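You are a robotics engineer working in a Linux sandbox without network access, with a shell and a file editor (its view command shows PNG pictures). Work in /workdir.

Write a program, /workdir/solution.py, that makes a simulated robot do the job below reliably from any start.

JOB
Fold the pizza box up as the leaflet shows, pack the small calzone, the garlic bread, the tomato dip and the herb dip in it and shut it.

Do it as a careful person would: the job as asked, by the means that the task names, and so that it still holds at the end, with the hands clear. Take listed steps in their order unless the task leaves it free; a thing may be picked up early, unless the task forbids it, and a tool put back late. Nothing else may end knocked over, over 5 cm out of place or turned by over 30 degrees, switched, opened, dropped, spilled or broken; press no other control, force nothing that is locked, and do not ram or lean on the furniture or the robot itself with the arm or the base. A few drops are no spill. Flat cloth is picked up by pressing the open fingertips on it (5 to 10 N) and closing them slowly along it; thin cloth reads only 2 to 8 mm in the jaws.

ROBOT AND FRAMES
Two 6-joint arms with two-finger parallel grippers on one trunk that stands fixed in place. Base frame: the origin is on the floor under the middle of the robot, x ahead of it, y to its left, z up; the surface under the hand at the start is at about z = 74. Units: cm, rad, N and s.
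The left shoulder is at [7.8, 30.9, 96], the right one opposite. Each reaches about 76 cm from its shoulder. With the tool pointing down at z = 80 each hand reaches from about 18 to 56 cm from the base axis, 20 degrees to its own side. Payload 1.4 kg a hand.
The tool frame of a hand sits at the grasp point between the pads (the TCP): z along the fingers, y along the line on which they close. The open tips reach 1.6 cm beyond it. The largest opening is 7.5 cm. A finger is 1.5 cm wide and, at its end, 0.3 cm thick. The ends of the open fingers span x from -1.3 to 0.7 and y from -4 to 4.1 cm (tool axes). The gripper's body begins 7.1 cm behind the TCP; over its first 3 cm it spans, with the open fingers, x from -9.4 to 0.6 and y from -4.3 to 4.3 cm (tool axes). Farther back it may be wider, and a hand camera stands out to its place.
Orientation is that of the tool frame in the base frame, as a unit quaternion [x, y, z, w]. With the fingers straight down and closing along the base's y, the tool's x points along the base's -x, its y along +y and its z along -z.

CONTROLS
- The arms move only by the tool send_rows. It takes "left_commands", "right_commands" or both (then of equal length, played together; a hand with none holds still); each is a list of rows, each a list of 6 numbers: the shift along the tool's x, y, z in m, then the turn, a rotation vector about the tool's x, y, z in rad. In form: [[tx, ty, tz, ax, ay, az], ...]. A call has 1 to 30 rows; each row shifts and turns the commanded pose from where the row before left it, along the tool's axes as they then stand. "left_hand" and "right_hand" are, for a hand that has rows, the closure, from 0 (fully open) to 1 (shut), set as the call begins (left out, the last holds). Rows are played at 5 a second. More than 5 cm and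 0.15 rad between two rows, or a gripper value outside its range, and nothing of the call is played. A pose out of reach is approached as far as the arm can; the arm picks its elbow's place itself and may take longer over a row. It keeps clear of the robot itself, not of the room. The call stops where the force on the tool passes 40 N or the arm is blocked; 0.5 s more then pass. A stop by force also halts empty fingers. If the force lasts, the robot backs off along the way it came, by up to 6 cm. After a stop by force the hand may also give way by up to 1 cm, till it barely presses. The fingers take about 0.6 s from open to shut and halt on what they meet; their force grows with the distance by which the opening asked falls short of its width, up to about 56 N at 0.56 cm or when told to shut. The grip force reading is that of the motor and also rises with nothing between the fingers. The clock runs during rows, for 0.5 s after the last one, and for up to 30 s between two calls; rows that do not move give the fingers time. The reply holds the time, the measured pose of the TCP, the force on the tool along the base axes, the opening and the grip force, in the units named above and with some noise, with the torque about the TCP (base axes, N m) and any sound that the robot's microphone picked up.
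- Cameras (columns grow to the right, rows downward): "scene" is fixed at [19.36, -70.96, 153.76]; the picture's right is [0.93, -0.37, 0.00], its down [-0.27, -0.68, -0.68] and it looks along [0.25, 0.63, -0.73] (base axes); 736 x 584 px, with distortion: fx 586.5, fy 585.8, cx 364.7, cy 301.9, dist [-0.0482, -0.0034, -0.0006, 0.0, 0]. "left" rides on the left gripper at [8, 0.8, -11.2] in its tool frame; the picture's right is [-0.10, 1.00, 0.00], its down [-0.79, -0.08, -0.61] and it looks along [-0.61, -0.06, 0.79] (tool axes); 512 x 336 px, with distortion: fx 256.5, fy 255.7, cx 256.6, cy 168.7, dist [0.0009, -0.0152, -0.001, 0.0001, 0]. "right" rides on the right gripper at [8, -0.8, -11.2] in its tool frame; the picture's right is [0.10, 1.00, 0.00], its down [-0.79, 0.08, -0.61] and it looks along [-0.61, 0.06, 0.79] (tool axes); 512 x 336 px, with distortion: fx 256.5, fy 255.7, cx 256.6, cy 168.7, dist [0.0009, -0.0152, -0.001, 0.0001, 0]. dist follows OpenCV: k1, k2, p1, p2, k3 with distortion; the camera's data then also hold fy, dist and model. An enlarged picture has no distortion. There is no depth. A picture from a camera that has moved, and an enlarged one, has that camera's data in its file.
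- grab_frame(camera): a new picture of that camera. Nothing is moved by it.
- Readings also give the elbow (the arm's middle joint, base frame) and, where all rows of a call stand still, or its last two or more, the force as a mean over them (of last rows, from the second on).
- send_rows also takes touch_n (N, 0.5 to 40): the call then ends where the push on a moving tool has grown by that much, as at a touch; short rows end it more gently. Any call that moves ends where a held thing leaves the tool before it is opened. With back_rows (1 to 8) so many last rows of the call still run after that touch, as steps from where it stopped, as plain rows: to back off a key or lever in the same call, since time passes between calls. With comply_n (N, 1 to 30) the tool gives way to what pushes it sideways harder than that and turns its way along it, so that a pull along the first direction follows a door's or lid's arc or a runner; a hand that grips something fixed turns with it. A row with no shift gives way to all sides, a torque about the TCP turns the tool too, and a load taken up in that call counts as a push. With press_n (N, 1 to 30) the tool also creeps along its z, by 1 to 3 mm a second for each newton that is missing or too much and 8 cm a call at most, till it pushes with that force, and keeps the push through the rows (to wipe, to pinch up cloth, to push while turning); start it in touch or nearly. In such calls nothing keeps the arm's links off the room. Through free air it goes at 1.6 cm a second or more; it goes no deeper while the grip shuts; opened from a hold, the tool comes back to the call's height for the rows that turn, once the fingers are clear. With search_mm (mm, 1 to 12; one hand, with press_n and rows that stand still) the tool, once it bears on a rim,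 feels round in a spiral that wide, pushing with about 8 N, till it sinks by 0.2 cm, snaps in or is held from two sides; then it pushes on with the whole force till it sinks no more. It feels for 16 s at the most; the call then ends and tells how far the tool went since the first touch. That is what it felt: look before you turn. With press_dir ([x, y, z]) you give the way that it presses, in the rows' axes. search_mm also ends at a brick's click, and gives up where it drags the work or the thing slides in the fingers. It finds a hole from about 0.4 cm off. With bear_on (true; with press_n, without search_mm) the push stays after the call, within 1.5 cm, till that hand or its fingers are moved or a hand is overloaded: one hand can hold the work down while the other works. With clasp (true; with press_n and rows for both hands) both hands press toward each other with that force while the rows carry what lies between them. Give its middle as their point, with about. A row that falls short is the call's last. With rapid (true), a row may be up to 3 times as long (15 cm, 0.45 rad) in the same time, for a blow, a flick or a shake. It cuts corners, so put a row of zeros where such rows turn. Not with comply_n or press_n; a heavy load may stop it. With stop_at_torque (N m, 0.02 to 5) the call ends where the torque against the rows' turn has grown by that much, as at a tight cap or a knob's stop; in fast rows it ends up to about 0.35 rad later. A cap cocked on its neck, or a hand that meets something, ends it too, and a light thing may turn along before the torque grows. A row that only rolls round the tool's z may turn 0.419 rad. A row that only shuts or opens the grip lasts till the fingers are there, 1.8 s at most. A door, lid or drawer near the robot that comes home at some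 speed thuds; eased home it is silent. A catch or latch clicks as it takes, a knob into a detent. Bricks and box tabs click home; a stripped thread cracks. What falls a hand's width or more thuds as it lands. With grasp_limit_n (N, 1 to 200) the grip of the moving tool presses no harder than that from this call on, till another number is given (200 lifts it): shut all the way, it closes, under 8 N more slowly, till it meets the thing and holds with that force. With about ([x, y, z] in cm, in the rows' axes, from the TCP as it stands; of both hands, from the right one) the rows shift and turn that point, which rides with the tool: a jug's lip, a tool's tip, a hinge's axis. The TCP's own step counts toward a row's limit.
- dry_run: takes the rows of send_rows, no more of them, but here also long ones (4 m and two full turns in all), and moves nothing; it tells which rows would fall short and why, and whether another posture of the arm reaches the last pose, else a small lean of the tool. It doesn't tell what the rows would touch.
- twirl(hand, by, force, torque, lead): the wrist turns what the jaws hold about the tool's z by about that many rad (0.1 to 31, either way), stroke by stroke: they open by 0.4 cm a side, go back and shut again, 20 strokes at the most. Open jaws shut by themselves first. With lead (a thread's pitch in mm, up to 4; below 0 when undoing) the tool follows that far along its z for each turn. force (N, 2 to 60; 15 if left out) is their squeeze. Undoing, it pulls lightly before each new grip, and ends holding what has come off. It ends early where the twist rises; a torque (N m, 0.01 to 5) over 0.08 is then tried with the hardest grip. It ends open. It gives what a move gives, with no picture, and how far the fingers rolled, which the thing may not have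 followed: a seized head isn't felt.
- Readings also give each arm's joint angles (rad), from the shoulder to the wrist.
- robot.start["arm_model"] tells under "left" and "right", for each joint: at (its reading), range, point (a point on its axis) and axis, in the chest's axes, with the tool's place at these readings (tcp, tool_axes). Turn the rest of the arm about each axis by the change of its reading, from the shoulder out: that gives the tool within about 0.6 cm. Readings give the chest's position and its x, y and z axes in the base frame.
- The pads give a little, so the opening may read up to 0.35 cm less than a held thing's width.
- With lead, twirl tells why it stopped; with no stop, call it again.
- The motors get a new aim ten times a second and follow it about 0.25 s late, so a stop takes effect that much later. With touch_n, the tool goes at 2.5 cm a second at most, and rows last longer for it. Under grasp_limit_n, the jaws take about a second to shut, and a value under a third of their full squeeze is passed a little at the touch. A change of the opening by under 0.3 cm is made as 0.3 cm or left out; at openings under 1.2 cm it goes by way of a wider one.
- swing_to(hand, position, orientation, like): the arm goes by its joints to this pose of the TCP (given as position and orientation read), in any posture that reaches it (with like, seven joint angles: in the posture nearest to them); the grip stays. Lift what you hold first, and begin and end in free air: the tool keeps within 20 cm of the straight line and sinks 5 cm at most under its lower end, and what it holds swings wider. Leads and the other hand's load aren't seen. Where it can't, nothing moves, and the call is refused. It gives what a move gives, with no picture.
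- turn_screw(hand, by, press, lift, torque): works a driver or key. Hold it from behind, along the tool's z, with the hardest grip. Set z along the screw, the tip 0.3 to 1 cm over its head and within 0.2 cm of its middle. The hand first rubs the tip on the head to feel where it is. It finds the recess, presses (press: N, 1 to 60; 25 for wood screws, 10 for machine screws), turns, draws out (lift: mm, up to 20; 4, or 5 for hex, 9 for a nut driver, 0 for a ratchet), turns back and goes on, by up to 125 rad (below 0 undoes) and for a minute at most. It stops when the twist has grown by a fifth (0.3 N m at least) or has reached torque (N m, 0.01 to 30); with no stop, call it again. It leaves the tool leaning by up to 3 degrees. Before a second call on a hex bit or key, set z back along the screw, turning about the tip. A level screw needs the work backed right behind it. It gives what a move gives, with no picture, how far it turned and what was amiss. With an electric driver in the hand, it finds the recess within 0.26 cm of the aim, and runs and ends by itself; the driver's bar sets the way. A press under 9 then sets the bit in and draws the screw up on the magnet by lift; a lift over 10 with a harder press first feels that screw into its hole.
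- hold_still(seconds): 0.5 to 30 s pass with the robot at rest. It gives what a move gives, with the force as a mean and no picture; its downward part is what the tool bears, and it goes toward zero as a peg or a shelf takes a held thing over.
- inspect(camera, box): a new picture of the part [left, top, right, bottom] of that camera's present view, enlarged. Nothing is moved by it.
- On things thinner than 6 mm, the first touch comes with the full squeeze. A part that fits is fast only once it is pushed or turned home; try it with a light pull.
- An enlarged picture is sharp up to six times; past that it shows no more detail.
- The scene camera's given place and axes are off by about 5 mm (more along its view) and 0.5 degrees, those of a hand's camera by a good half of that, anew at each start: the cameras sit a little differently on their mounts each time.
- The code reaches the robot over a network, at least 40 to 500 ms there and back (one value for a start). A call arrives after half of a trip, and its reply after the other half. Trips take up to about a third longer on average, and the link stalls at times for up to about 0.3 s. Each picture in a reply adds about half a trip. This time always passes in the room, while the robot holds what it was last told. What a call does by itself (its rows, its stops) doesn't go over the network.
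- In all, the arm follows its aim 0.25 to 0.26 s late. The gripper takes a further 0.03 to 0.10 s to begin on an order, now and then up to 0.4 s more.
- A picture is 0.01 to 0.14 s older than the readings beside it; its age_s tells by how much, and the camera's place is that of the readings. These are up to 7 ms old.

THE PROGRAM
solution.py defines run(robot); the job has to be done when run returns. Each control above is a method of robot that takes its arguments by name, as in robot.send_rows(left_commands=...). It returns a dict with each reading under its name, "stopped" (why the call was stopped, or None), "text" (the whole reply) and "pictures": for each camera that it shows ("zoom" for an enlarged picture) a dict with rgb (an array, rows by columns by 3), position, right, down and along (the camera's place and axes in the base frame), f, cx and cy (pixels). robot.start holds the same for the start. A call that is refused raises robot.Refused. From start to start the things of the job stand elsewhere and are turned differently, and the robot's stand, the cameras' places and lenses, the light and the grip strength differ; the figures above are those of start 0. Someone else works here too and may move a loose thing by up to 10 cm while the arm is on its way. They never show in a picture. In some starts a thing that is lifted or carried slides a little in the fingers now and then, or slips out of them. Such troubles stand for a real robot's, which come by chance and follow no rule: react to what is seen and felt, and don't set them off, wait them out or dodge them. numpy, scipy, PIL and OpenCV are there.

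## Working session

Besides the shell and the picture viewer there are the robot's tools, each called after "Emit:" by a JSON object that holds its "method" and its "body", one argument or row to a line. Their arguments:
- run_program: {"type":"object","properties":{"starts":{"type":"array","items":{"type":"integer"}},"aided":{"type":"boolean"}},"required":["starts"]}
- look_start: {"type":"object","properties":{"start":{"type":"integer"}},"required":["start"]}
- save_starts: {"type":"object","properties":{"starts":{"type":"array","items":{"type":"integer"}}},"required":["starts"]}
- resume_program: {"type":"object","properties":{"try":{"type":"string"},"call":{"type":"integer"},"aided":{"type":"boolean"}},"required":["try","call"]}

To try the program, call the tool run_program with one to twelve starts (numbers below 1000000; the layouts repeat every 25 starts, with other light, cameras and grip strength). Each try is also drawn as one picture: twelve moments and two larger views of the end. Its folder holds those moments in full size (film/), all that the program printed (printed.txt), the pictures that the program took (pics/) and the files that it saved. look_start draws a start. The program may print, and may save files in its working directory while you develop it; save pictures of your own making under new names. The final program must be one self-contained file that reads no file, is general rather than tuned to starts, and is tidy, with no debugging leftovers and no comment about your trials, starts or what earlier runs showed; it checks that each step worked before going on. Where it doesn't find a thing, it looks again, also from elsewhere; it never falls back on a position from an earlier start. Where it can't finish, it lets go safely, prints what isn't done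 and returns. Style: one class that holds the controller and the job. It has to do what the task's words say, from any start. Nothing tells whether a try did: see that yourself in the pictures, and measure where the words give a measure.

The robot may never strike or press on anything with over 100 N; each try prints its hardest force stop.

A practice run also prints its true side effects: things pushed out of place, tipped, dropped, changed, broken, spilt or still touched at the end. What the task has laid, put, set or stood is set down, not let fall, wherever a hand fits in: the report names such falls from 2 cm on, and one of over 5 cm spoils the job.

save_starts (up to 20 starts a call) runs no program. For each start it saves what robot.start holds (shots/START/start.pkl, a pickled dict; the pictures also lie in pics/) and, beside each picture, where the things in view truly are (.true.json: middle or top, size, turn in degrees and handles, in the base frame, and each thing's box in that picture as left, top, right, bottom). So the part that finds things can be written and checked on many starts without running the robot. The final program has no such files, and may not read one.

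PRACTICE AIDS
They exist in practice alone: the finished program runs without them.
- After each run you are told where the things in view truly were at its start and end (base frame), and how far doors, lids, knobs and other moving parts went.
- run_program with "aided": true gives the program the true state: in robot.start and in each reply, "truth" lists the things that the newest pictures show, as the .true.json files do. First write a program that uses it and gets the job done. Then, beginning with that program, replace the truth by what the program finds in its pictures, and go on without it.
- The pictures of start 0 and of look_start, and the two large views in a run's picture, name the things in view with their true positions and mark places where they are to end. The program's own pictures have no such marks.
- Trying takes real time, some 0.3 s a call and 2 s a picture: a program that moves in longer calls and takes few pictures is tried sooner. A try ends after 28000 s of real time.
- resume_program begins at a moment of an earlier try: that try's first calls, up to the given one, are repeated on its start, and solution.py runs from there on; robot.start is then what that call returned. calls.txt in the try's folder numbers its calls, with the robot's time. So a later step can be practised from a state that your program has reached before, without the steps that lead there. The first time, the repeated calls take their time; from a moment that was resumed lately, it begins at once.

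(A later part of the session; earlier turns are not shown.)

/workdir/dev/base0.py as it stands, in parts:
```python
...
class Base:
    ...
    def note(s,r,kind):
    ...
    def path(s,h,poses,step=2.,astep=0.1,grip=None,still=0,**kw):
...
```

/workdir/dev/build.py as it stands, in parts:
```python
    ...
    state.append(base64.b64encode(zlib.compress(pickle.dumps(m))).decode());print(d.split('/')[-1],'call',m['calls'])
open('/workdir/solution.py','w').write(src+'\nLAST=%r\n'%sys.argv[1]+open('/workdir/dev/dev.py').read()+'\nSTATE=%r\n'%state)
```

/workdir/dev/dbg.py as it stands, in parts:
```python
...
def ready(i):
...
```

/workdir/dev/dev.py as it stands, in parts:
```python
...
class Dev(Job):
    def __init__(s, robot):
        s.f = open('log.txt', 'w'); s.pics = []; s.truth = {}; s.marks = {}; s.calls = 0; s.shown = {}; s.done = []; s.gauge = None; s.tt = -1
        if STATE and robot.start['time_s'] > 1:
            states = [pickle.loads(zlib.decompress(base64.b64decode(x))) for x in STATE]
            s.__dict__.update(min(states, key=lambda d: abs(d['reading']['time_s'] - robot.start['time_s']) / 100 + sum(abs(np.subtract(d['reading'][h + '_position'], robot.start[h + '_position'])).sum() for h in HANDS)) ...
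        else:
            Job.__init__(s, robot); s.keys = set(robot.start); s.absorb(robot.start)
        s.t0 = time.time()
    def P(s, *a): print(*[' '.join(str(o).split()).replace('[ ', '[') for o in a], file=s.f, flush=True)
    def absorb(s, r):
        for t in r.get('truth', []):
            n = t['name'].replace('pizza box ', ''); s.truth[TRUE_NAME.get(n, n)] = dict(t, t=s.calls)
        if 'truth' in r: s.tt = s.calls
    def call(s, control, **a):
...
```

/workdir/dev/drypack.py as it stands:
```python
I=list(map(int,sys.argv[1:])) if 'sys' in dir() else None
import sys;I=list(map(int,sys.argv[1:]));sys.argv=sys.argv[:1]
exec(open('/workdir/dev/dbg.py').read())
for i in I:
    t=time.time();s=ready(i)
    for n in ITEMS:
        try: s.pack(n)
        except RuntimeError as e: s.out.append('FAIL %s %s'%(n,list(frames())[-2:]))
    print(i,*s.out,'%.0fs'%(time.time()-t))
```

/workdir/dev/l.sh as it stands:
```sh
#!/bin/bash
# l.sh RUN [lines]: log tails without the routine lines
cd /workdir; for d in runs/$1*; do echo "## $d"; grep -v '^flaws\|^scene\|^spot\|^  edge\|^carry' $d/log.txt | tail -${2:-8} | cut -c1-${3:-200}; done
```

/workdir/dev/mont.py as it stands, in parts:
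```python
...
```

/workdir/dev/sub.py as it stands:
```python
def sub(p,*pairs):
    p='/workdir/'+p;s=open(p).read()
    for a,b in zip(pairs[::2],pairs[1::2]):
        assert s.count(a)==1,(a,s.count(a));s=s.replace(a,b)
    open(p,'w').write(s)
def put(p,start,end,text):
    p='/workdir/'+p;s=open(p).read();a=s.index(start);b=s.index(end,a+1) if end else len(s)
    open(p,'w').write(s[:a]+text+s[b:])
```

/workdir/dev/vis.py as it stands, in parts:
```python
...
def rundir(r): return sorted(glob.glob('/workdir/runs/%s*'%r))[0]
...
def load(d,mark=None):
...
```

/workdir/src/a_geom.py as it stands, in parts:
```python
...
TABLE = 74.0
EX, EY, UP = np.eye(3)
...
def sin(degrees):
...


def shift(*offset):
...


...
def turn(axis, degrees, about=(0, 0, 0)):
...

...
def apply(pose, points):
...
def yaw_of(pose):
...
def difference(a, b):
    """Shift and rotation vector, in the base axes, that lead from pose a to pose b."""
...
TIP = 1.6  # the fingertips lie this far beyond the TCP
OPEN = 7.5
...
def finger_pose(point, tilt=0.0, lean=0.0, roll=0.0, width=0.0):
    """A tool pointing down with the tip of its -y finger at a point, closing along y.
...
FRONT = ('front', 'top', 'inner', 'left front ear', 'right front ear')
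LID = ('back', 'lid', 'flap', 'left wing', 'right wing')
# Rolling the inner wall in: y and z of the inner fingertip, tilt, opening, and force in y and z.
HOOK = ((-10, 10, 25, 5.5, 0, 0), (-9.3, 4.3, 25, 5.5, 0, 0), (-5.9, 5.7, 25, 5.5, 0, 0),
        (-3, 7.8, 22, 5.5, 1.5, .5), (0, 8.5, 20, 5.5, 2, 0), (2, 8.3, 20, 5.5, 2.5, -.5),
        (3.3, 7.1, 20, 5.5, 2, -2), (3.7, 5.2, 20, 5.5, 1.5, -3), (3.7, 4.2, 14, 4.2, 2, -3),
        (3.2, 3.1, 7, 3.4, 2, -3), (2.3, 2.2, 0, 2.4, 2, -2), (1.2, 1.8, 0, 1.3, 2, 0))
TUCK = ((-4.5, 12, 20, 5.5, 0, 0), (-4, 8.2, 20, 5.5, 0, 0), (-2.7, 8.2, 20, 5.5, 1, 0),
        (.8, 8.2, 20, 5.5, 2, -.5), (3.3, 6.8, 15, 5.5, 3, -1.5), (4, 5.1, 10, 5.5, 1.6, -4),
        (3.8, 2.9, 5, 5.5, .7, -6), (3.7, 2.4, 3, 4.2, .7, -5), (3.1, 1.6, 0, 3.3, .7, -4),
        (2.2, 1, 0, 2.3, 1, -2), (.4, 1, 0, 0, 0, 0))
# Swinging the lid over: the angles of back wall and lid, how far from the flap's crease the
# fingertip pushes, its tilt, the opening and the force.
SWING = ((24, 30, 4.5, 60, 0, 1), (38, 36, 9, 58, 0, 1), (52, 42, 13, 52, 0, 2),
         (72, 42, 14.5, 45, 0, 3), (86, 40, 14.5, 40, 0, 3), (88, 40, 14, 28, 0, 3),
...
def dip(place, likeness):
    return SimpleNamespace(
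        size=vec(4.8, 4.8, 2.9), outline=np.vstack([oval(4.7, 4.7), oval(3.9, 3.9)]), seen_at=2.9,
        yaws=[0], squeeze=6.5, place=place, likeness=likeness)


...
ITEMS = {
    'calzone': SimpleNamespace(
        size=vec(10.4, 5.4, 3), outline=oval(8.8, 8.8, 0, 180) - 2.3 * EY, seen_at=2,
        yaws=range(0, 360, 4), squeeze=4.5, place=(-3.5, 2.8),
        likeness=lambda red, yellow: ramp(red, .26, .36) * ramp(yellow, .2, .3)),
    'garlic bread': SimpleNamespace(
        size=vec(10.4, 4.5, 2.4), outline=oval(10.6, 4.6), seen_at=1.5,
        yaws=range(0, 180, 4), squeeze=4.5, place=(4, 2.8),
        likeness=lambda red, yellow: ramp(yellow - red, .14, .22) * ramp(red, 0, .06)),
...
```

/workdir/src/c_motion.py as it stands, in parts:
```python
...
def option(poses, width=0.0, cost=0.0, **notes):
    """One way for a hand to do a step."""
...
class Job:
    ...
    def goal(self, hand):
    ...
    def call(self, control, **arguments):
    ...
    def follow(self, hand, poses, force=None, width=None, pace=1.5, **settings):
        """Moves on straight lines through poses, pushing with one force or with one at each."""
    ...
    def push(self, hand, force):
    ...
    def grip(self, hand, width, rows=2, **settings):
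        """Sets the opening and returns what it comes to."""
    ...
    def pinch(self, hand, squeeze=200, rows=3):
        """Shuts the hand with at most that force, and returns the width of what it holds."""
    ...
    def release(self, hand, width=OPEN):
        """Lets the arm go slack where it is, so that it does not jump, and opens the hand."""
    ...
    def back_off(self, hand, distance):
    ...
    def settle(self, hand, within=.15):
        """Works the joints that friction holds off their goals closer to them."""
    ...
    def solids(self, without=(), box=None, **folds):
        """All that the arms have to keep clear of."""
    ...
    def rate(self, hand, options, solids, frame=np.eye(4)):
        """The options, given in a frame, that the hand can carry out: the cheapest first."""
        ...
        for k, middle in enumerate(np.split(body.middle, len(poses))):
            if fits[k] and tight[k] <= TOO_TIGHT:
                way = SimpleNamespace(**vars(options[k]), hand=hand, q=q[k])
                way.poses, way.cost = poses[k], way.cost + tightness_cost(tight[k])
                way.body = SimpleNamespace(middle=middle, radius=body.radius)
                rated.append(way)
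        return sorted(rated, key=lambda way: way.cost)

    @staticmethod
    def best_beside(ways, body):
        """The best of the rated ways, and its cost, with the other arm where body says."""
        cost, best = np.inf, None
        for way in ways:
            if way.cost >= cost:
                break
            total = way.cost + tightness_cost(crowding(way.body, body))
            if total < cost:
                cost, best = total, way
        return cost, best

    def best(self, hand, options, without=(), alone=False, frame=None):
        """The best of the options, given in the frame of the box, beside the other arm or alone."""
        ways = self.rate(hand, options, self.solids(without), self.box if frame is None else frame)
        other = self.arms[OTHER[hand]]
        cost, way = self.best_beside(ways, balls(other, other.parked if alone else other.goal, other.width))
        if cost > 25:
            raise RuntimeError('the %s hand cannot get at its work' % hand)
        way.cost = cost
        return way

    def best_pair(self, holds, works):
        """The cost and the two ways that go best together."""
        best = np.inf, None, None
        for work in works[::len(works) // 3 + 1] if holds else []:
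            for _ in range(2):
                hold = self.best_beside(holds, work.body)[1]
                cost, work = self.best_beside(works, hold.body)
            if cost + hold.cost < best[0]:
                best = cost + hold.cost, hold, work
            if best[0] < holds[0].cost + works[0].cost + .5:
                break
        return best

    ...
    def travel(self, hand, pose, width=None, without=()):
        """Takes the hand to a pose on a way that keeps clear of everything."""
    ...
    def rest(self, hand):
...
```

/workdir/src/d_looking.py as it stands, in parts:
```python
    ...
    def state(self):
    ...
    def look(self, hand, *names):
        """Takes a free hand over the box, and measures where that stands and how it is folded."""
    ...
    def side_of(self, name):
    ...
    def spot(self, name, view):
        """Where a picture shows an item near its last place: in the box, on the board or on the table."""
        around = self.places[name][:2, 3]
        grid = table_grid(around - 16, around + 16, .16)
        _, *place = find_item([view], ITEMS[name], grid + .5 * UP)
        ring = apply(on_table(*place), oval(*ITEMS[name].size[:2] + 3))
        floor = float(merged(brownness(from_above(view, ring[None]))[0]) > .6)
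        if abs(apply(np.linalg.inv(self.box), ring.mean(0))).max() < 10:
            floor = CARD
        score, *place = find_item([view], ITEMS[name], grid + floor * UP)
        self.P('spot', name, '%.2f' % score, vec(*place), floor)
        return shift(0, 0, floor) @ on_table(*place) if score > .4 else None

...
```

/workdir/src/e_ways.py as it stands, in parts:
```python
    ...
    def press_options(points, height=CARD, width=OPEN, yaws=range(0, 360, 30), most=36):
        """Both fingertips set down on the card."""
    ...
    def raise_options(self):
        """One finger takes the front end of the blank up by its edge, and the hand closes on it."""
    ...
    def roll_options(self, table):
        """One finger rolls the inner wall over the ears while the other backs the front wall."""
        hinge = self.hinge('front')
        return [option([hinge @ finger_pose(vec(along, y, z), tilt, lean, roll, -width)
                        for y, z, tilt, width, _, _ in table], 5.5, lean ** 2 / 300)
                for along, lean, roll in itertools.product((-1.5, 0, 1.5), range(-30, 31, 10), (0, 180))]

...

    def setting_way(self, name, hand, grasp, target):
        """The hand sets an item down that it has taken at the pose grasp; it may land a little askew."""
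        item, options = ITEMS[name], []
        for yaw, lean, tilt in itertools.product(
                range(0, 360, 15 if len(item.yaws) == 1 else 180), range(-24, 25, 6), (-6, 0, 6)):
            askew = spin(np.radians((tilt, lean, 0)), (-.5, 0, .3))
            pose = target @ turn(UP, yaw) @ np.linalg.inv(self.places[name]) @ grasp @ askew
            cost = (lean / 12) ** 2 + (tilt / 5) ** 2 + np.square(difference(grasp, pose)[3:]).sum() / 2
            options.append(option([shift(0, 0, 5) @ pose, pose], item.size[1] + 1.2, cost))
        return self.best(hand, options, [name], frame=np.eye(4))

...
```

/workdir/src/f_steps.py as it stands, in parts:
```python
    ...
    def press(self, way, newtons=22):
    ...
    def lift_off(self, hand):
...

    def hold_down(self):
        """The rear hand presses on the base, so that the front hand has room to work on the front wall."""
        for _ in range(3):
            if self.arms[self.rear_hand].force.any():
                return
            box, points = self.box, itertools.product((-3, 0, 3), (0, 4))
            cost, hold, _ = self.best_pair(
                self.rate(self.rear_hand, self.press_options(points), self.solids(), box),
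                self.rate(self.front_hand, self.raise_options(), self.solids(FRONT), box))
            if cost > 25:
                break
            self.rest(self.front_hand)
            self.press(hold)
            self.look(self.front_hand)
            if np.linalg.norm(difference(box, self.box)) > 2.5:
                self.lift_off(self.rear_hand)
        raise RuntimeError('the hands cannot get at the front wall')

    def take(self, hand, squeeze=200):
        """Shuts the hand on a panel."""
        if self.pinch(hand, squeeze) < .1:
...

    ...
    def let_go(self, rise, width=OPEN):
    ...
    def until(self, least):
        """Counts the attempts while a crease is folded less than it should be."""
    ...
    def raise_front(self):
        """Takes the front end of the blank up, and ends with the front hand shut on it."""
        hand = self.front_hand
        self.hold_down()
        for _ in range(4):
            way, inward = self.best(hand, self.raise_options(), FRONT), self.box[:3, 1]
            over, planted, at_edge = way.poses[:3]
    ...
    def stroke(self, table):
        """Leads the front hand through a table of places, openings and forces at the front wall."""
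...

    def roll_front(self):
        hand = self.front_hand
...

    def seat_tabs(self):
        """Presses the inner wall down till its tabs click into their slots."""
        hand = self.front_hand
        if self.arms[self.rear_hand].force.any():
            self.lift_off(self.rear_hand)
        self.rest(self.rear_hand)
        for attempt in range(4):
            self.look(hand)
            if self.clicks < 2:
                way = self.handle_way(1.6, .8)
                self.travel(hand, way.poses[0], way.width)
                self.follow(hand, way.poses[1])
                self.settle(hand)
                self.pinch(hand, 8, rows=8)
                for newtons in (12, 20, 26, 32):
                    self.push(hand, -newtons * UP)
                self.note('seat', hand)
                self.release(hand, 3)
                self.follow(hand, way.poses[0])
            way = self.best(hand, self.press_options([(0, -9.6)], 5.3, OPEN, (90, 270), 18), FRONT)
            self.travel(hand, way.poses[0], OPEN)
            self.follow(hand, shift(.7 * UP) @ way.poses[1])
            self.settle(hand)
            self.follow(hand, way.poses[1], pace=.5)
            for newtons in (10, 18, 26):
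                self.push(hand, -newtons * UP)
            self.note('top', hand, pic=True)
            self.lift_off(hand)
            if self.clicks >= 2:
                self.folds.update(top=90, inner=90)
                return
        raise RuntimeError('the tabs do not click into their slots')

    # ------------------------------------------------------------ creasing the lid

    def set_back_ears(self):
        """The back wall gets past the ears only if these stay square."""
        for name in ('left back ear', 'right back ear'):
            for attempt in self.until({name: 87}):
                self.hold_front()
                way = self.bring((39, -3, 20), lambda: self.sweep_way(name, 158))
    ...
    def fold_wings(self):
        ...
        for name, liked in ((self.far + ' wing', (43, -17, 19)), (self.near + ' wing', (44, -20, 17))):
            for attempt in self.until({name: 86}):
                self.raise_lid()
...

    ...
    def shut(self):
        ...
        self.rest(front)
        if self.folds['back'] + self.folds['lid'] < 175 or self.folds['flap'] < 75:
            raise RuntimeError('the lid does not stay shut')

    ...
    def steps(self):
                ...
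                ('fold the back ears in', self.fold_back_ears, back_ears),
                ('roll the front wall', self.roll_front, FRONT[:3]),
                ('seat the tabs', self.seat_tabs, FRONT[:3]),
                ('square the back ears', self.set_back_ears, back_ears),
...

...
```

```bash
cd /workdir
cat > /tmp/a.py <<'E'
exec(open('/workdir/dev/vis.py').read())
def job(r,mark):
    J=Job.__new__(Job);J.P=print;J.__dict__.update(pickle.loads(pickle.load(open(rundir(r)+'/marks.pkl','rb'))[mark]));return J
for s in (0,5,6,7,19,22):
    J=job('066_start%d'%s,'fold_back_ears');t=time.time()
    F,R=J.front_hand,J.rear_hand
    works=[J.rate(F,o,J.solids(FRONT),J.box) for o in (J.raise_options(),J.roll_options(HOOK),J.roll_options(TUCK))]
    out=[]
    for Y in (0,4,7):
        holds=J.rate(R,J.press_options([(x,Y) for x in (-3,0,3)]),J.solids(),J.box)[:60]
        C=np.array([[h.cost]+[J.best_beside(w,h.body)[0] for w in works] for h in holds])
        out.append(C[C.sum(1).argmin()].round(1))
    print(s,J.state()[:3].round(0),[round(w[0].cost,1) for w in works],*out,'%.0fs'%(time.time()-t))
E
export OMP_NUM_THREADS=1 OPENBLAS_NUM_THREADS=1; python3 /tmp/a.py
```

```text
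0 [40. -3. 12.] [np.float64(0.0), np.float64(0.0), np.float64(0.0)] [1.8 0.  0.6 1.1] [1.  0.  0.1 0.2] [0.4 0.  0.  0. ] 5s
5 [40. -1. 12.] [np.float64(0.0), np.float64(0.0), np.float64(0.0)] [1.5 0.  0.6 1.1] [1.  0.  0.1 0.2] [0.4 0.  0.  0. ] 5s
6 [40. -3. 13.] [np.float64(0.0), np.float64(0.0), np.float64(0.0)] [2.2 0.  0.6 1.1] [1.  0.  0.1 0.2] [0.4 0.  0.  0. ] 5s
7 [40. -3. 12.] [np.float64(0.0), np.float64(0.0), np.float64(0.0)] [1.9 0.  0.6 1.1] [1.  0.  0.1 0.2] [0.4 0.  0.  0. ] 5s
19 [43. -0. 17.] [np.float64(0.1), np.float64(0.3), np.float64(0.3)] [1.9 0.4 0.9 1.4] [1.  0.1 0.6 0.7] [0.4 0.1 0.3 0.4] 4s
22 [ 41.   2. 168.] [np.float64(0.0), np.float64(0.0), np.float64(0.0)] [1.9 0.  0.6 1.1] [1.  0.  0.1 0.2] [0.4 0.  0.  0. ] 5s
```

```bash
cd /workdir && cat > /tmp/e.py <<'E'
import sys;sys.path.insert(0,'/workdir/dev')
from sub import sub,put
put('src/c_motion.py','    def best_pair(','    @staticmethod\n    def best_chain','')
put('src/f_steps.py','    def hold_down(self):','    def take(self','''    def hold_down(self, *plans):
        """The rear hand presses on the base where it leaves the front hand room for all its plans."""
        for _ in range(3):
            if self.arms[self.rear_hand].force.any():
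                return
            box, points = self.box, itertools.product((-3, 0, 3), (0, 4))
            holds = self.rate(self.rear_hand, self.press_options(points), self.solids(), box)[:120]
            works = [self.rate(self.front_hand, options, self.solids(FRONT), box) for options in plans]
            least, chosen = 25, None
            for hold in holds:
                if hold.cost < least:
                    cost = hold.cost + sum(self.best_beside(ways, hold.body)[0] for ways in works)
                    least, chosen = (cost, hold) if cost < least else (least, chosen)
            if chosen is None:
                break
            self.P('hold %.1f' % least)
            self.rest(self.front_hand)
            self.press(chosen)
            self.look(self.front_hand)
            if np.linalg.norm(difference(box, self.box)) > 2.5:
                self.lift_off(self.rear_hand)
        raise RuntimeError('the hands cannot get at the front wall')

''')
sub('src/f_steps.py','''        self.hold_down()
        for _ in range(4):
            way, inward''','''        self.hold_down(self.raise_options())
        for _ in range(4):
            way, inward''')
put('src/f_steps.py','    def roll_front(self):','    # ------------------------------------------------------------ creasing the lid','''    def seat_tabs(self):
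        """With the rolled wall between the fingers, draws its inner side down till the tabs click."""
        hand = self.front_hand
        for _ in range(4):
            self.release(hand, 1.5)
            self.follow(hand, shift(0, 0, TABLE + 2 - apply(self.goal(hand), TIP * UP)[2]) @ self.goal(hand))
            self.note('loose', hand, pic=True)
            self.grip(hand, .82, rows=5)
            self.note('held %.1f N' % self.reading[hand + '_finger_force'], hand)
            for newtons in (12, 20, 26, 32):
                if self.clicks < 2:
                    self.push(hand, -newtons * UP)
            self.note('seat %d' % newtons, hand, pic=True)
            if self.clicks >= 2:
                self.folds.update({name: 90 for name in (*FRONT, 'left side', 'right side')})
                return
            self.push(hand, 0)
            self.pinch(hand, rows=6)

    def roll_front(self):
        """Raises the front wall, rolls the inner wall over the ears and seats its tabs."""
        hand = self.front_hand
        for _ in range(7):
            if self.clicks >= 2:
                return
            self.hold_down(self.raise_options(), *map(self.roll_options, (HOOK, TUCK, RETUCK)))
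            rolled = self.folds['top'] + self.folds['inner']
            if rolled > 28:
                if .6 < self.stroke(TUCK if rolled < 75 else RETUCK) < 2.2:
                    self.seat_tabs()
                self.release(hand, 4)
                self.back_off(hand, 8)
                self.look(hand, *FRONT[:3] * (self.clicks < 2))
            elif self.folds['front'] > 42:
                self.stroke(HOOK)
                self.release(hand)
                self.back_off(hand, 6)
                self.folds['top'] = 42
                self.look(hand, 'front', 'top')
            else:
                self.raise_front()
                hinge = self.box @ self.hinge('front')
                self.follow(hand, turn(hinge[:3, 0], self.folds['front'] - 94, hinge[:3, 3]) @ self.held_at)
                self.call('hold_still', seconds=5)
                self.let_go(9)
                self.folds['front'] = 52
                self.look(hand, 'front')
        raise RuntimeError('the tabs do not click into their slots')

    def press_wall_top(self):
        """Presses the seated tabs fully home."""
        hand = self.front_hand
        if self.arms[self.rear_hand].force.any():
            self.lift_off(self.rear_hand)
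        self.rest(self.rear_hand)
        way = self.best(hand, self.press_options([(0, -9.6)], 5.3, OPEN, (90, 270), 18), FRONT)
        self.travel(hand, way.poses[0], OPEN)
        self.follow(hand, shift(.7 * UP) @ way.poses[1])
        self.settle(hand)
        self.follow(hand, way.poses[1], pace=.5)
        for newtons in (10, 18, 26):
            self.push(hand, -newtons * UP)
        self.note('top', hand, pic=True)
        self.lift_off(hand)
        self.look(hand, 'front')
        if self.folds['front'] < 80:
            raise RuntimeError('the front wall does not stay up')

''')
sub('src/f_steps.py',"""                ('roll the front wall', self.roll_front, FRONT[:3]),
                ('seat the tabs', self.seat_tabs, FRONT[:3]),""","""                ('roll the front wall', self.roll_front, FRONT[:3]),
                ('press its tabs home', self.press_wall_top, ()),""",
"self.until({name: 86})","self.until({name: 81})",
"self.folds['flap'] < 75","self.folds['flap'] < 50")
sub('src/a_geom.py','''        (2.2, 1, 0, 2.3, 1, -2), (.4, 1, 0, 0, 0, 0))
''','''        (2.2, 1, 0, 2.3, 1, -2), (.4, 1, 0, 0, 0, 0))
RETUCK = ((-.5, 13, 38, 7, 0, 0), (-.5, 7.8, 38, 7, 0, 0), (5, 7.4, 38, 7, 3, 0),
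          (4.8, 5.7, 25, 5.8, 3, -1), (4.3, 4.2, 12, 4.9, 2, -3), *TUCK[7:])
''','''# Rolling the inner wall in: y and z of the inner fingertip, tilt, opening, and force in y and z.
''','''# Rolling the inner wall in: y and z of the inner fingertip, tilt, opening, and force in y and z.
# HOOK creases the wall's top, TUCK takes the inner wall down, RETUCK one that has sprung open.
''',
"yaws=[0], squeeze=6.5,","yaws=[0], tilts=[0], squeeze=6.5,",
"yaws=range(0, 360, 4), squeeze=4.5,","yaws=range(0, 360, 4), tilts=(0, -10), squeeze=4.5,",
"yaws=range(0, 180, 4), squeeze=4.5,","yaws=range(0, 180, 4), tilts=(0, -10, 10), squeeze=4.5,")
sub('src/e_ways.py',"in table], 5.5, lean ** 2 / 300)","in table], table[0][3], lean ** 2 / 300)")
put('src/e_ways.py','    @staticmethod\n    def grasp_options','    def setting_way','''    @staticmethod
    def grasp_options(item):
        """The hand comes down around an item: a dip is taken by its middle, the domed food by its foot."""
        round_ = len(item.yaws) == 1
        grips = itertools.product([0], range(0, 180, 15)) if round_ else itertools.product(
            (-3, -1.5, 0, 1.5, 3), (-10, 0, 10))
        options = []
        for (along, yaw), tilt, lean, roll in itertools.product(grips, item.tilts, range(-52, 53, 4), (0, 180)):
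            pose = turn(UP, yaw) @ finger_pose(0, tilt, lean, roll)
            if round_:
                depth = np.interp(abs(lean), (40, 48), (1.3, .5))
                pose = shift(0, 0, 2.4) @ pose @ shift(depth * .6 - .3, 0, depth)
            else:
                pose = shift(along, 0, .55 * abs(sin(lean)) + OPEN / 2 * abs(sin(tilt))) @ pose
            cost = along ** 2 / 2 + (tilt / 8) ** 2 + (lean / 25) ** 2 + (0 if round_ else yaw ** 2 / 100)
            options.append(option([shift(0, 0, 5) @ pose, pose], OPEN, cost))
        return options

''')
sub('src/d_looking.py',"ring[None]))[0]) > .6)","ring[None]))[0]) > .45)")
E
python3 /tmp/e.py && export OMP_NUM_THREADS=1 OPENBLAS_NUM_THREADS=1 && (python3 dev/drypack.py 0 1 2 3 4 5 6 7 8 9 10 11 12 > /tmp/p1.txt 2>&1 & python3 dev/drypack.py 13 14 15 16 17 18 19 20 21 22 23 24 > /tmp/p2.txt 2>&1; wait; cat /tmp/p1.txt /tmp/p2.txt | cut -c1-220)
```

```text
0 ca[0.1 1.2 4.0]z10 ga[0.0 4.0 3.7]z11 to[0.0 1.8 2.3]z10 he[0.4 0.7 2.3]z10 12s
1 ca[0.0 2.1 4.8]z16 ga[0.0 3.8 4.3]z16 to[0.0 1.4 2.3]z10 he[0.0 1.7 2.2]z10 9s
2 ca[1.0 2.0 4.4]z17 ga[0.0 4.8 3.9]z10 to[0.0 1.4 2.5]z10 he[0.0 1.6 2.2]z10 10s
3 ca[0.0 2.2 4.6]z11 ga[0.0 7.2 5.0]z20 to[0.0 0.9 2.6]z10 he[0.0 1.6 2.2]z10 10s
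4 ca[0.0 3.1 4.7]z16 ga[1.6 3.5 3.0]z11 to[0.0 1.8 2.2]z10 he[0.0 1.1 2.2]z10 9s
5 ca[0.2 1.3 3.7]z16 ga[0.0 4.5 3.9]z11 to[0.0 1.8 2.3]z10 he[0.0 2.1 2.3]z10 12s
6 ca[0.4 1.0 3.0]z11 ga[0.0 4.1 3.5]z11 to[0.0 1.8 2.3]z10 he[0.0 1.2 2.3]z10 9s
7 ca[0.4 0.9 3.0]z11 ga[0.0 4.0 3.8]z11 to[0.0 1.2 2.3]z10 he[0.4 0.7 2.2]z10 9s
8 ca[3.6 3.4 3.1]z10 ga[1.8 2.6 3.3]z10 to[4.5 2.6 2.6]z11 he[0.0 1.1 2.3]z10 9s
9 FAIL calzone ['pick', 'moving_way'] ga[3.1 4.2 3.4]z10 to[0.4 1.6 2.2]z10 he[0.0 2.1 2.3]z10 9s
10 ca[2.8 3.0 2.8]z10 ga[0.5 1.5 3.9]z10 to[0.0 1.8 2.2]z10 he[0.4 0.7 2.2]z10 10s
11 ca[0.0 3.8 4.5]z20 ga[0.7 2.7 2.9]z11 to[0.4 1.6 2.3]z10 he[0.0 2.1 2.2]z10 11s
12 ca[0.0 4.2 6.4]z20 ga[0.3 4.3 3.7]z10 to[0.0 1.4 2.2]z10 he[6.7 2.5 3.7]z11 7s
13 ca[0.1 1.5 4.2]z16 ga[0.0 4.2 3.9]z11 to[0.4 1.6 2.2]z10 he[0.0 2.1 2.3]z10 12s
14 ca[0.1 5.1 4.8]z12 ga[1.8 5.6 3.9]z16 to[0.4 1.6 2.2]z10 he[0.0 2.1 2.2]z10 12s
15 ca[6.4 4.1 3.4]z12 ga[1.7 2.0 3.0]z11 to[3.3 3.5 2.6]z11 he[0.4 0.7 2.2]z10 9s
16 ca[7.6 5.7 3.5]z12 ga[2.8 1.9 2.7]z10 to[0.4 1.4 2.3]z10 he[1.8 0.8 2.3]z10 8s
17 ca[0.0 5.2 4.9]z20 ga[0.2 5.4 3.7]z14 to[1.3 2.5 2.4]z10 he[0.0 1.6 2.3]z10 9s
18 ca[0.0 2.1 5.2]z16 ga[0.1 2.3 5.3]z10 to[0.0 1.1 2.3]z10 he[0.4 0.5 2.2]z11 10s
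19 ca[1.4 5.8 7.1]z20 ga[1.3 10.3 7.7]z20 to[0.0 1.2 2.3]z10 he[0.0 1.4 2.3]z10 8s
20 ca[0.0 3.4 5.3]z20 ga[0.1 3.9 4.6]z10 to[0.0 1.2 2.2]z10 he[0.0 2.1 2.3]z10 10s
21 FAIL calzone ['pick', 'moving_way'] ga[1.3 2.4 2.7]z10 to[0.0 0.9 2.3]z10 he[0.0 2.1 2.3]z10 10s
22 ca[0.2 0.7 2.7]z10 ga[2.3 2.1 3.0]z10 to[0.0 2.9 4.8]z17 he[1.4 1.3 2.9]z10 7s
23 ca[0.0 3.1 4.6]z20 ga[0.7 2.1 2.7]z10 to[0.0 1.8 2.2]z10 he[0.0 2.1 2.2]z10 11s
24 ca[5.8 3.2 5.8]z16 ga[0.6 2.6 4.2]z14 to[0.4 2.2 2.2]z10 he[0.0 2.0 2.3]z10 11s
```

```bash
cd /workdir && python3 - <<'E'
import sys;sys.path.insert(0,'/workdir/dev')
from sub import sub
sub('dev/dev.py',"        s.t0 = time.time()\n","        s.t0 = time.time()\n        if s.clicks < 2 and 'roll_front' in s.done: s.done.remove('roll_front')\n")
E
python3 dev/build.py press_wall_top 066_start0 fold_back_ears 066_start5 fold_back_ears 066_start6 fold_back_ears 066_start22 fold_back_ears 066_start0 roll_front
```

```text
066_start0 call 634
066_start5 call 636
066_start6 call 567
066_start22 call 607
066_start0 call 744
```

Emit:
{"method": "resume_program", "body": {
  "try": "066_start0",
  "call": 744,
  "aided": true
}}

```text
start 0: the program ran to its end; ended at 1058 s after 181 calls; force stops 0; side effects: none; picture: runs/067_start0/film.png
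truly, at the start (base frame, cm): pizza box middle [47.5, -14.2, 74.1], turned -1.0 degrees; small calzone middle [54.0, 33.8, 76.5], turned 142.0 degrees; pizza box inside top [47.5, -14.0, 74.3], turned -1.0 degrees; garlic bread middle [43.7, 42.0, 76.2], turned 142.0 degrees; tomato dip middle [33.7, -41.8, 75.5], turned -107.0 degrees; herb dip middle [56.1, -43.2, 75.5], turned 125.0 degrees; serving board middle [49.4, 37.6, 74.5], turned 52.0 degrees; pizza box left side middle [35.4, -13.9, 74.1], turned to 0.0 degrees (shut 90.0, open 0.0); pizza box left front ear middle [35.1, -26.7, 74.1], turned to -0.0 degrees (shut 90.0, open 0.0); pizza box left back ear middle [35.7, -1.3, 74.1], turned to 0.0 degrees (shut 90.0, open 0.0); pizza box lid flap middle [48.4, 22.2, 74.1], turned to 0.0 degrees (shut 90.0, open 0.0); pizza box front wall middle [47.2, -26.8, 74.1], turned to -0.0 degrees (shut 90.0, open 0.0); pizza box back wall middle [47.8, -1.6, 74.1], turned to -0.0 degrees (shut 90.0, open 0.0); pizza box wall top middle [47.1, -29.6, 74.1], turned to -0.0 degrees (shut 90.0, open 0.0); pizza box inner wall middle [47.1, -32.4, 74.1], turned to 0.0 degrees (shut 90.0, open 0.0); pizza box left lid wing middle [37.0, 11.1, 74.1], turned to 0.0 degrees (shut 90.0, open 0.0)
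truly, at the end (base frame, cm): pizza box middle [41.0, -3.5, 74.2], turned 10.0 degrees; small calzone middle [54.0, 33.8, 76.5], turned 142.0 degrees; pizza box inside top [41.0, -3.3, 74.3], turned 10.0 degrees; garlic bread middle [43.7, 42.0, 76.2], turned 142.0 degrees; tomato dip middle [40.5, -50.9, 75.5], turned -106.0 degrees; herb dip middle [51.4, -50.9, 75.5], turned 125.0 degrees; pizza box wall top middle [42.8, -13.2, 79.1], turned to 88.1 degrees (shut 90.0, open 0.0); pizza box inner wall middle [42.7, -12.8, 76.7], turned to 91.1 degrees (shut 90.0, open 0.0); pizza box front wall middle [42.8, -13.5, 76.6], turned to 89.4 degrees (shut 90.0, open 0.0); pizza box left front ear middle [36.1, -14.4, 76.6], turned to 89.6 degrees (shut 90.0, open 0.0); pizza box left side middle [31.5, -5.2, 76.6], turned to 89.2 degrees (shut 90.0, open 0.0); pizza box right side middle [50.6, -1.8, 76.6], turned to 89.2 degrees (shut 90.0, open 0.0); pizza box lid flap middle [34.6, 32.3, 74.2], turned to 0.0 degrees (shut 90.0, open 0.0); pizza box left back ear middle [32.0, 6.0, 76.6], turned to 65.4 degrees (shut 90.0, open 0.0); pizza box right back ear middle [46.2, 8.7, 76.6], turned to 62.5 degrees (shut 90.0, open 0.0); pizza box back wall middle [38.8, 8.9, 74.2], turned to -0.0 degrees (shut 90.0, open 0.0)
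truly, parts that move: pizza box left side turns from 90 (shut) to 0 (open) degrees: 0 at the start, 0 to 143.4 on the way, 89.2 at the end; pizza box left front ear turns from 90 (shut) to 0 (open) degrees: -0 at the start, -33 to 143 on the way, 89.6 at the end; pizza box left back ear turns from 90 (shut) to 0 (open) degrees: 0 at the start, -17.1 to 114.9 on the way, 65.4 at the end; pizza box lid flap turns from 90 (shut) to 0 (open) degrees: 0 at the start, 0 to 0 on the way, 0 at the end; pizza box front wall turns from 90 (shut) to 0 (open) degrees: -0 at the start, -0 to 95.5 on the way, 89.4 at the end; pizza box back wall turns from 90 (shut) to 0 (open) degrees: -0 at the start, -2.2 to 6.2 on the way, -0 at the end; pizza box wall top turns from 90 (shut) to 0 (open) degrees: -0 at the start, -1.3 to 92.5 on the way, 88.1 at the end; pizza box inner wall turns from 90 (shut) to 0 (open) degrees: 0 at the start, -1.4 to 114.3 on the way, 91.1 at the end
Could not roll the front wall: the right hand cannot get at its work.
```

Emit:
{"method": "resume_program", "body": {
  "try": "066_start5",
  "call": 636,
  "aided": true
}}

```text
start 5: the program ran to its end; ended at 1087 s after 174 calls; force stops 0; side effects: none; picture: runs/068_start5/film.png
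truly, at the start (base frame, cm): pizza box middle [38.5, 6.8, 74.1], turned -3.0 degrees; small calzone middle [50.0, 50.9, 76.5], turned 171.0 degrees; pizza box inside top [38.5, 7.0, 74.3], turned -3.0 degrees; garlic bread middle [37.0, 53.0, 76.2], turned 171.0 degrees; tomato dip middle [33.5, -21.3, 75.5], turned 140.0 degrees; herb dip middle [44.8, -21.6, 75.5], turned 49.0 degrees; pizza box left front ear middle [25.7, -5.2, 74.1], turned to -0.0 degrees (shut 90.0, open 0.0); pizza box left back ear middle [27.1, 20.0, 74.1], turned to 0.0 degrees (shut 90.0, open 0.0); pizza box back wall middle [39.2, 19.4, 74.1], turned to -0.0 degrees (shut 90.0, open 0.0); pizza box left side middle [26.4, 7.5, 74.1], turned to 0.0 degrees (shut 90.0, open 0.0); pizza box left lid wing middle [28.8, 32.5, 74.1], turned to 0.0 degrees (shut 90.0, open 0.0); pizza box lid middle [39.9, 31.5, 74.1], turned to 0.0 degrees (shut 90.0, open 0.0); pizza box front wall middle [37.8, -5.8, 74.1], turned to -0.0 degrees (shut 90.0, open 0.0); pizza box wall top middle [37.7, -8.6, 74.1], turned to -0.0 degrees (shut 90.0, open 0.0); pizza box inner wall middle [37.5, -11.3, 74.1], turned to 0.0 degrees (shut 90.0, open 0.0); pizza box right back ear middle [51.3, 18.7, 74.1], turned to 0.0 degrees (shut 90.0, open 0.0)
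truly, at the end (base frame, cm): pizza box middle [39.1, -2.0, 74.2], turned 9.0 degrees; small calzone middle [50.0, 50.9, 76.5], turned 171.0 degrees; pizza box inside top [39.1, -1.9, 74.3], turned 9.0 degrees; garlic bread middle [37.0, 53.0, 76.2], turned 171.0 degrees; tomato dip middle [32.7, -51.4, 75.5], turned 139.0 degrees; herb dip middle [43.1, -51.7, 75.5], turned 49.0 degrees; pizza box wall top middle [40.7, -11.8, 79.1], turned to 89.8 degrees (shut 90.0, open 0.0); pizza box front wall middle [40.8, -12.1, 76.6], turned to 89.4 degrees (shut 90.0, open 0.0); pizza box inner wall middle [40.7, -11.4, 76.6], turned to 89.4 degrees (shut 90.0, open 0.0); pizza box right front ear middle [47.4, -10.6, 76.6], turned to 89.6 degrees (shut 90.0, open 0.0); pizza box left front ear middle [34.1, -12.9, 76.6], turned to 89.6 degrees (shut 90.0, open 0.0); pizza box right side middle [48.6, -0.4, 76.6], turned to 89.2 degrees (shut 90.0, open 0.0); pizza box left side middle [29.5, -3.6, 76.6], turned to 89.2 degrees (shut 90.0, open 0.0); pizza box lid flap middle [33.1, 33.8, 74.2], turned to 0.0 degrees (shut 90.0, open 0.0); pizza box right back ear middle [44.4, 10.1, 76.6], turned to 61.2 degrees (shut 90.0, open 0.0); pizza box left back ear middle [30.2, 7.7, 76.6], turned to 63.4 degrees (shut 90.0, open 0.0)
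truly, parts that move: pizza box left front ear turns from 90 (shut) to 0 (open) degrees: -0 at the start, -31.8 to 141.9 on the way, 89.6 at the end; pizza box left back ear turns from 90 (shut) to 0 (open) degrees: 0 at the start, -14.9 to 111.1 on the way, 63.4 at the end; pizza box back wall turns from 90 (shut) to 0 (open) degrees: -0 at the start, -1.3 to 6.6 on the way, 0 at the end; pizza box left side turns from 90 (shut) to 0 (open) degrees: 0 at the start, 0 to 142.9 on the way, 89.2 at the end; pizza box left lid wing turns from 90 (shut) to 0 (open) degrees: 0 at the start, 0 to 0.6 on the way, 0.6 at the end; pizza box lid turns from 90 (shut) to 0 (open) degrees: 0 at the start, -0.1 to 0 on the way, -0 at the end; pizza box front wall turns from 90 (shut) to 0 (open) degrees: -0 at the start, -0 to 93.1 on the way, 89.4 at the end; pizza box wall top turns from 90 (shut) to 0 (open) degrees: -0 at the start, -1.5 to 98.3 on the way, 89.8 at the end
```

```bash
cd /workdir; dev/l.sh 067 30; dev/l.sh 068 30
```

```text
## runs/067_start0
FAIL 744 roll_front:1901 stroke:1863 best:956 RuntimeError: the right hand cannot get at its work
 end ls=86 lfe=85 lbe=65 fr=55 to=46 in=63 rfe=86 rbe=63 rs=88
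look 766 0.71 [40. -2.4 11.6] fr=56(55) to=42(46) in=66(63) lfe=91(85)
hold 2.1
look 779 0.57 [40.5 -2.9 11.6]
!! 791 stopped in row 4 (right hand) the held thing left the tool; the commanded pose is now the measured one
!! 791 stopped in row 4 (right hand): the held thing left the tool; the commanded pose is now the
 stroke 800 r [-2. -10. 0.8] e [-0.5 -0.3 -0.4] F [3 1 0] w0.86 lfe=90 fr=90 to=69 in=111 rfe=90
 loose 807 r [-2.2 -9.8 1.1] e [-0.1 0.2 -0.9] F [0 0 -3] w1.48 in=104
 held 18.0 N r [-2.2 -9.9 1.2] e [-0.2 0.1 -0.8] F [0 -1 0] w0.90 in=110
 seat 32 818 r [-2.2 -10. 0.9] e [-0.1 0.1 -1.1] F [0 -1 18] w0.90
 loose 829 r [-2.1 -10.1 1.6] e [0. 0. -0.4] F [0 0 0] w1.48
 held 7.4 N r [-2.1 -10.1 1.6] e [0. 0. -0.4] F [0 -1 1] w0.94
 seat 32 840 r [-2.1 -10.1 0.3] e [0.1 0. -1.7] F [0 0 13] w0.94 to=77 in=103
 loose 851 r [-2.2 -10.2 1.7] e [-0.2 -0.2 -0.3] F [0 0 -1] w1.52
 held 32.6 N r [-2.1 -10.1 1.8] e [-0. -0. -0.2] F [1 0 0] w0.90
 seat 32 862 r [-2.1 -10. 1.5] e [-0.1 0. -0.5] F [0 0 19] w0.90
 loose 873 r [-2.1 -9.9 1.9] e [0.1 0.1 -0.1] F [0 0 -1] w1.48
 held 9.2 N r [-2.1 -9.9 2. ] e [0.1 0.1 -0. ] F [-2 -1 0] w0.94
!! 883 heard click, click
 seat 32 884 r [-2. -10. 0.6] e [0.2 0. -1.4] F [-1 0 16] w0.94
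look 895 0.65 [40.5 -2.8 11.5] to=89(78) in=91(100)
== roll_front: call 895, 1026 s, real 464
 top 916 r [-0.8 -9.5 4.3] e [-0.8 0.1 -1. ] F [-3 0 27] w7.49 to=88 in=91
look 925 0.74 [40.5 -2.7 11.7] fr=89(89)
== press_wall_top: call 925, 1057 s, real 530
## runs/068_start5
hold 2.1
 upright 668 r [-1.6 -9.1 3.1] e [-0.1 0.1 -0.3] F [0 -1 1] w5.00 lfe=85 fr=69 to=4
look 686 0.68 [39.9 -0.5 11.9] fr=54(52)
 stroke 701 r [1.5 -8.9 5.1] e [-0. 0.7 3.2] F [1 1 18] w0.00 lfe=114 ls=88 fr=91 to=84 in=4 rfe=114 rs=88
look 712 0.66 [39.9 -0.5 11.9] fr=53(53) to=47(47)
!! 722 stopped in row 3 (right hand) the held thing left the tool; the commanded pose is now the measured one
!! 722 stopped in row 3 (right hand): the held thing left the tool; the commanded pose is now the
 stroke 729 r [-1.3 -9.6 1.7] e [0.2 0.2 0.5] F [1 0 3] w1.75 lfe=90 ls=89 fr=89 to=84 in=81 rfe=90
 loose 736 r [-1.4 -9.6 1.7] e [-0.1 0. -0.3] F [0 -1 -2] w1.65 to=80 in=88
 held 28.8 N r [-1.4 -9.9 1.8] e [-0.1 -0.3 -0.2] F [0 0 -1] w0.88 to=72 in=108
 seat 32 747 r [-1.4 -10. 1.7] e [-0. -0.4 -0.3] F [0 0 23] w0.88
 loose 758 r [-1.5 -9.9 1.8] e [-0. -0.1 -0.2] F [0 0 0] w1.50 to=76 in=103
 held 8.2 N r [-1.5 -9.9 1.8] e [-0. -0.1 -0.2] F [-1 0 0] w0.94
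!! 766 heard click, click
 seat 32 767 r [-1.3 -10. 0.9] e [0.1 -0.1 -1.1] F [-2 0 11] w0.98 to=80
look 778 0.69 [39.8 -0.6 11.8] to=90(80) in=90(99)
== roll_front: call 778, 1050 s, real 512
 top 801 r [-0.9 -9.7 4.5] e [-0.9 -0.1 -0.8] F [-3 0 29] w7.49 to=90 in=89
look 810 0.65 [39.9 -0.7 11.7] fr=89(89)
== press_wall_top: call 810, 1085 s, real 600
```

```bash
cd /workdir
cat > /tmp/e.py <<'E'
import sys;sys.path.insert(0,'/workdir/dev')
from sub import sub,put
put('src/f_steps.py','    def seat_tabs(self):','    def roll_front(self):','''    def seat_tabs(self):
        """With the rolled wall between the fingers, draws its inner side down till the tabs click."""
        hand = self.front_hand
        for _ in range(6):
            self.release(hand, 1.5)
            self.follow(hand, shift(0, 0, TABLE + 2.2 - apply(self.goal(hand), TIP * UP)[2]) @ self.goal(hand))
            self.settle(hand, .4)
            width = self.pinch(hand, 8, rows=8)
            self.note('held %.1f N' % self.reading[hand + '_finger_force'], hand, pic=True)
            if width > 1.15:
                self.pinch(hand, rows=6)
                continue
            for newtons in (12, 20, 26, 32):
                if self.clicks < 2:
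                    self.push(hand, -newtons * UP)
            self.note('seat', hand, pic=True)
            if self.clicks >= 2:
                self.folds.update({name: 90 for name in (*FRONT, 'left side', 'right side')})
                return

''')
E
python3 /tmp/e.py; cat > /tmp/a.py <<'E'
import sys;sys.argv=sys.argv[:1]
exec(open('/workdir/dev/dbg.py').read())
for i in (9,21,16,15,24):
    s=ready(i);n='calzone';h=s.side_of(n);arm=s.arms[h]
    print(i,{k:(s.places[k][:2,3].round(),round(yaw_of(s.places[k]))) for k in ('calzone','garlic bread')},'r=%.1f'%np.linalg.norm((s.places[n][:3,3]-arm.point[0])[:2]),'az %.0f'%np.degrees(np.arctan2(*(s.places[n][:3,3]-arm.point[0])[1::-1])))
    O=s.grasp_options(ITEMS[n])
    for wo in ([n],[n,'garlic bread'],[n,'garlic bread','board'],[n,'garlic bread','board','leaflet']):
        W=s.rate(h,O,s.solids(wo),s.places[n]);print('  ',wo[1:],len(W),[round(w.cost,1) for w in W[:3]])
E
export OMP_NUM_THREADS=1 OPENBLAS_NUM_THREADS=1; python3 /tmp/a.py
```

```text
9 {'calzone': (array([65., 44.]), -100), 'garlic bread': (array([62., 31.]), -100)} r=60.5 az 14
   [] 0 []
   ['garlic bread'] 1 [np.float64(11.4)]
   ['garlic bread', 'board'] 7 [np.float64(6.9), np.float64(7.8), np.float64(8.4)]
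   ['garlic bread', 'board', 'leaflet'] 7 [np.float64(6.9), np.float64(7.8), np.float64(8.4)]
21 {'calzone': (array([75., 44.]), -169), 'garlic bread': (array([62., 42.]), -169)} r=70.1 az 12
   [] 0 []
   ['garlic bread'] 10 [np.float64(8.7), np.float64(9.7), np.float64(10.0)]
   ['garlic bread', 'board'] 24 [np.float64(7.1), np.float64(8.4), np.float64(8.4)]
   ['garlic bread', 'board', 'leaflet'] 24 [np.float64(7.1), np.float64(8.4), np.float64(8.4)]
16 {'calzone': (array([68., 44.]), 142), 'garlic bread': (array([58., 52.]), 142)} r=64.0 az 13
   [] 10 [np.float64(7.6), np.float64(7.8), np.float64(8.5)]
   ['garlic bread'] 32 [np.float64(6.1), np.float64(6.5), np.float64(6.5)]
   ['garlic bread', 'board'] 49 [np.float64(6.0), np.float64(6.1), np.float64(6.4)]
   ['garlic bread', 'board', 'leaflet'] 49 [np.float64(6.0), np.float64(6.1), np.float64(6.4)]
15 {'calzone': (array([66., 50.]), 156), 'garlic bread': (array([54., 56.]), 156)} r=63.8 az 19
   [] 20 [np.float64(6.4), np.float64(6.6), np.float64(6.7)]
   ['garlic bread'] 56 [np.float64(5.1), np.float64(5.5), np.float64(5.6)]
   ['garlic bread', 'board'] 79 [np.float64(5.1), np.float64(5.5), np.float64(5.6)]
   ['garlic bread', 'board', 'leaflet'] 79 [np.float64(5.1), np.float64(5.5), np.float64(5.6)]
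24 {'calzone': (array([69., 47.]), -163), 'garlic bread': (array([57., 43.]), -163)} r=65.3 az 15
   [] 18 [np.float64(5.8), np.float64(7.0), np.float64(7.4)]
   ['garlic bread'] 64 [np.float64(4.3), np.float64(4.4), np.float64(4.8)]
   ['garlic bread', 'board'] 94 [np.float64(3.6), np.float64(4.3), np.float64(4.3)]
   ['garlic bread', 'board', 'leaflet'] 94 [np.float64(3.6), np.float64(4.3), np.float64(4.3)]
```

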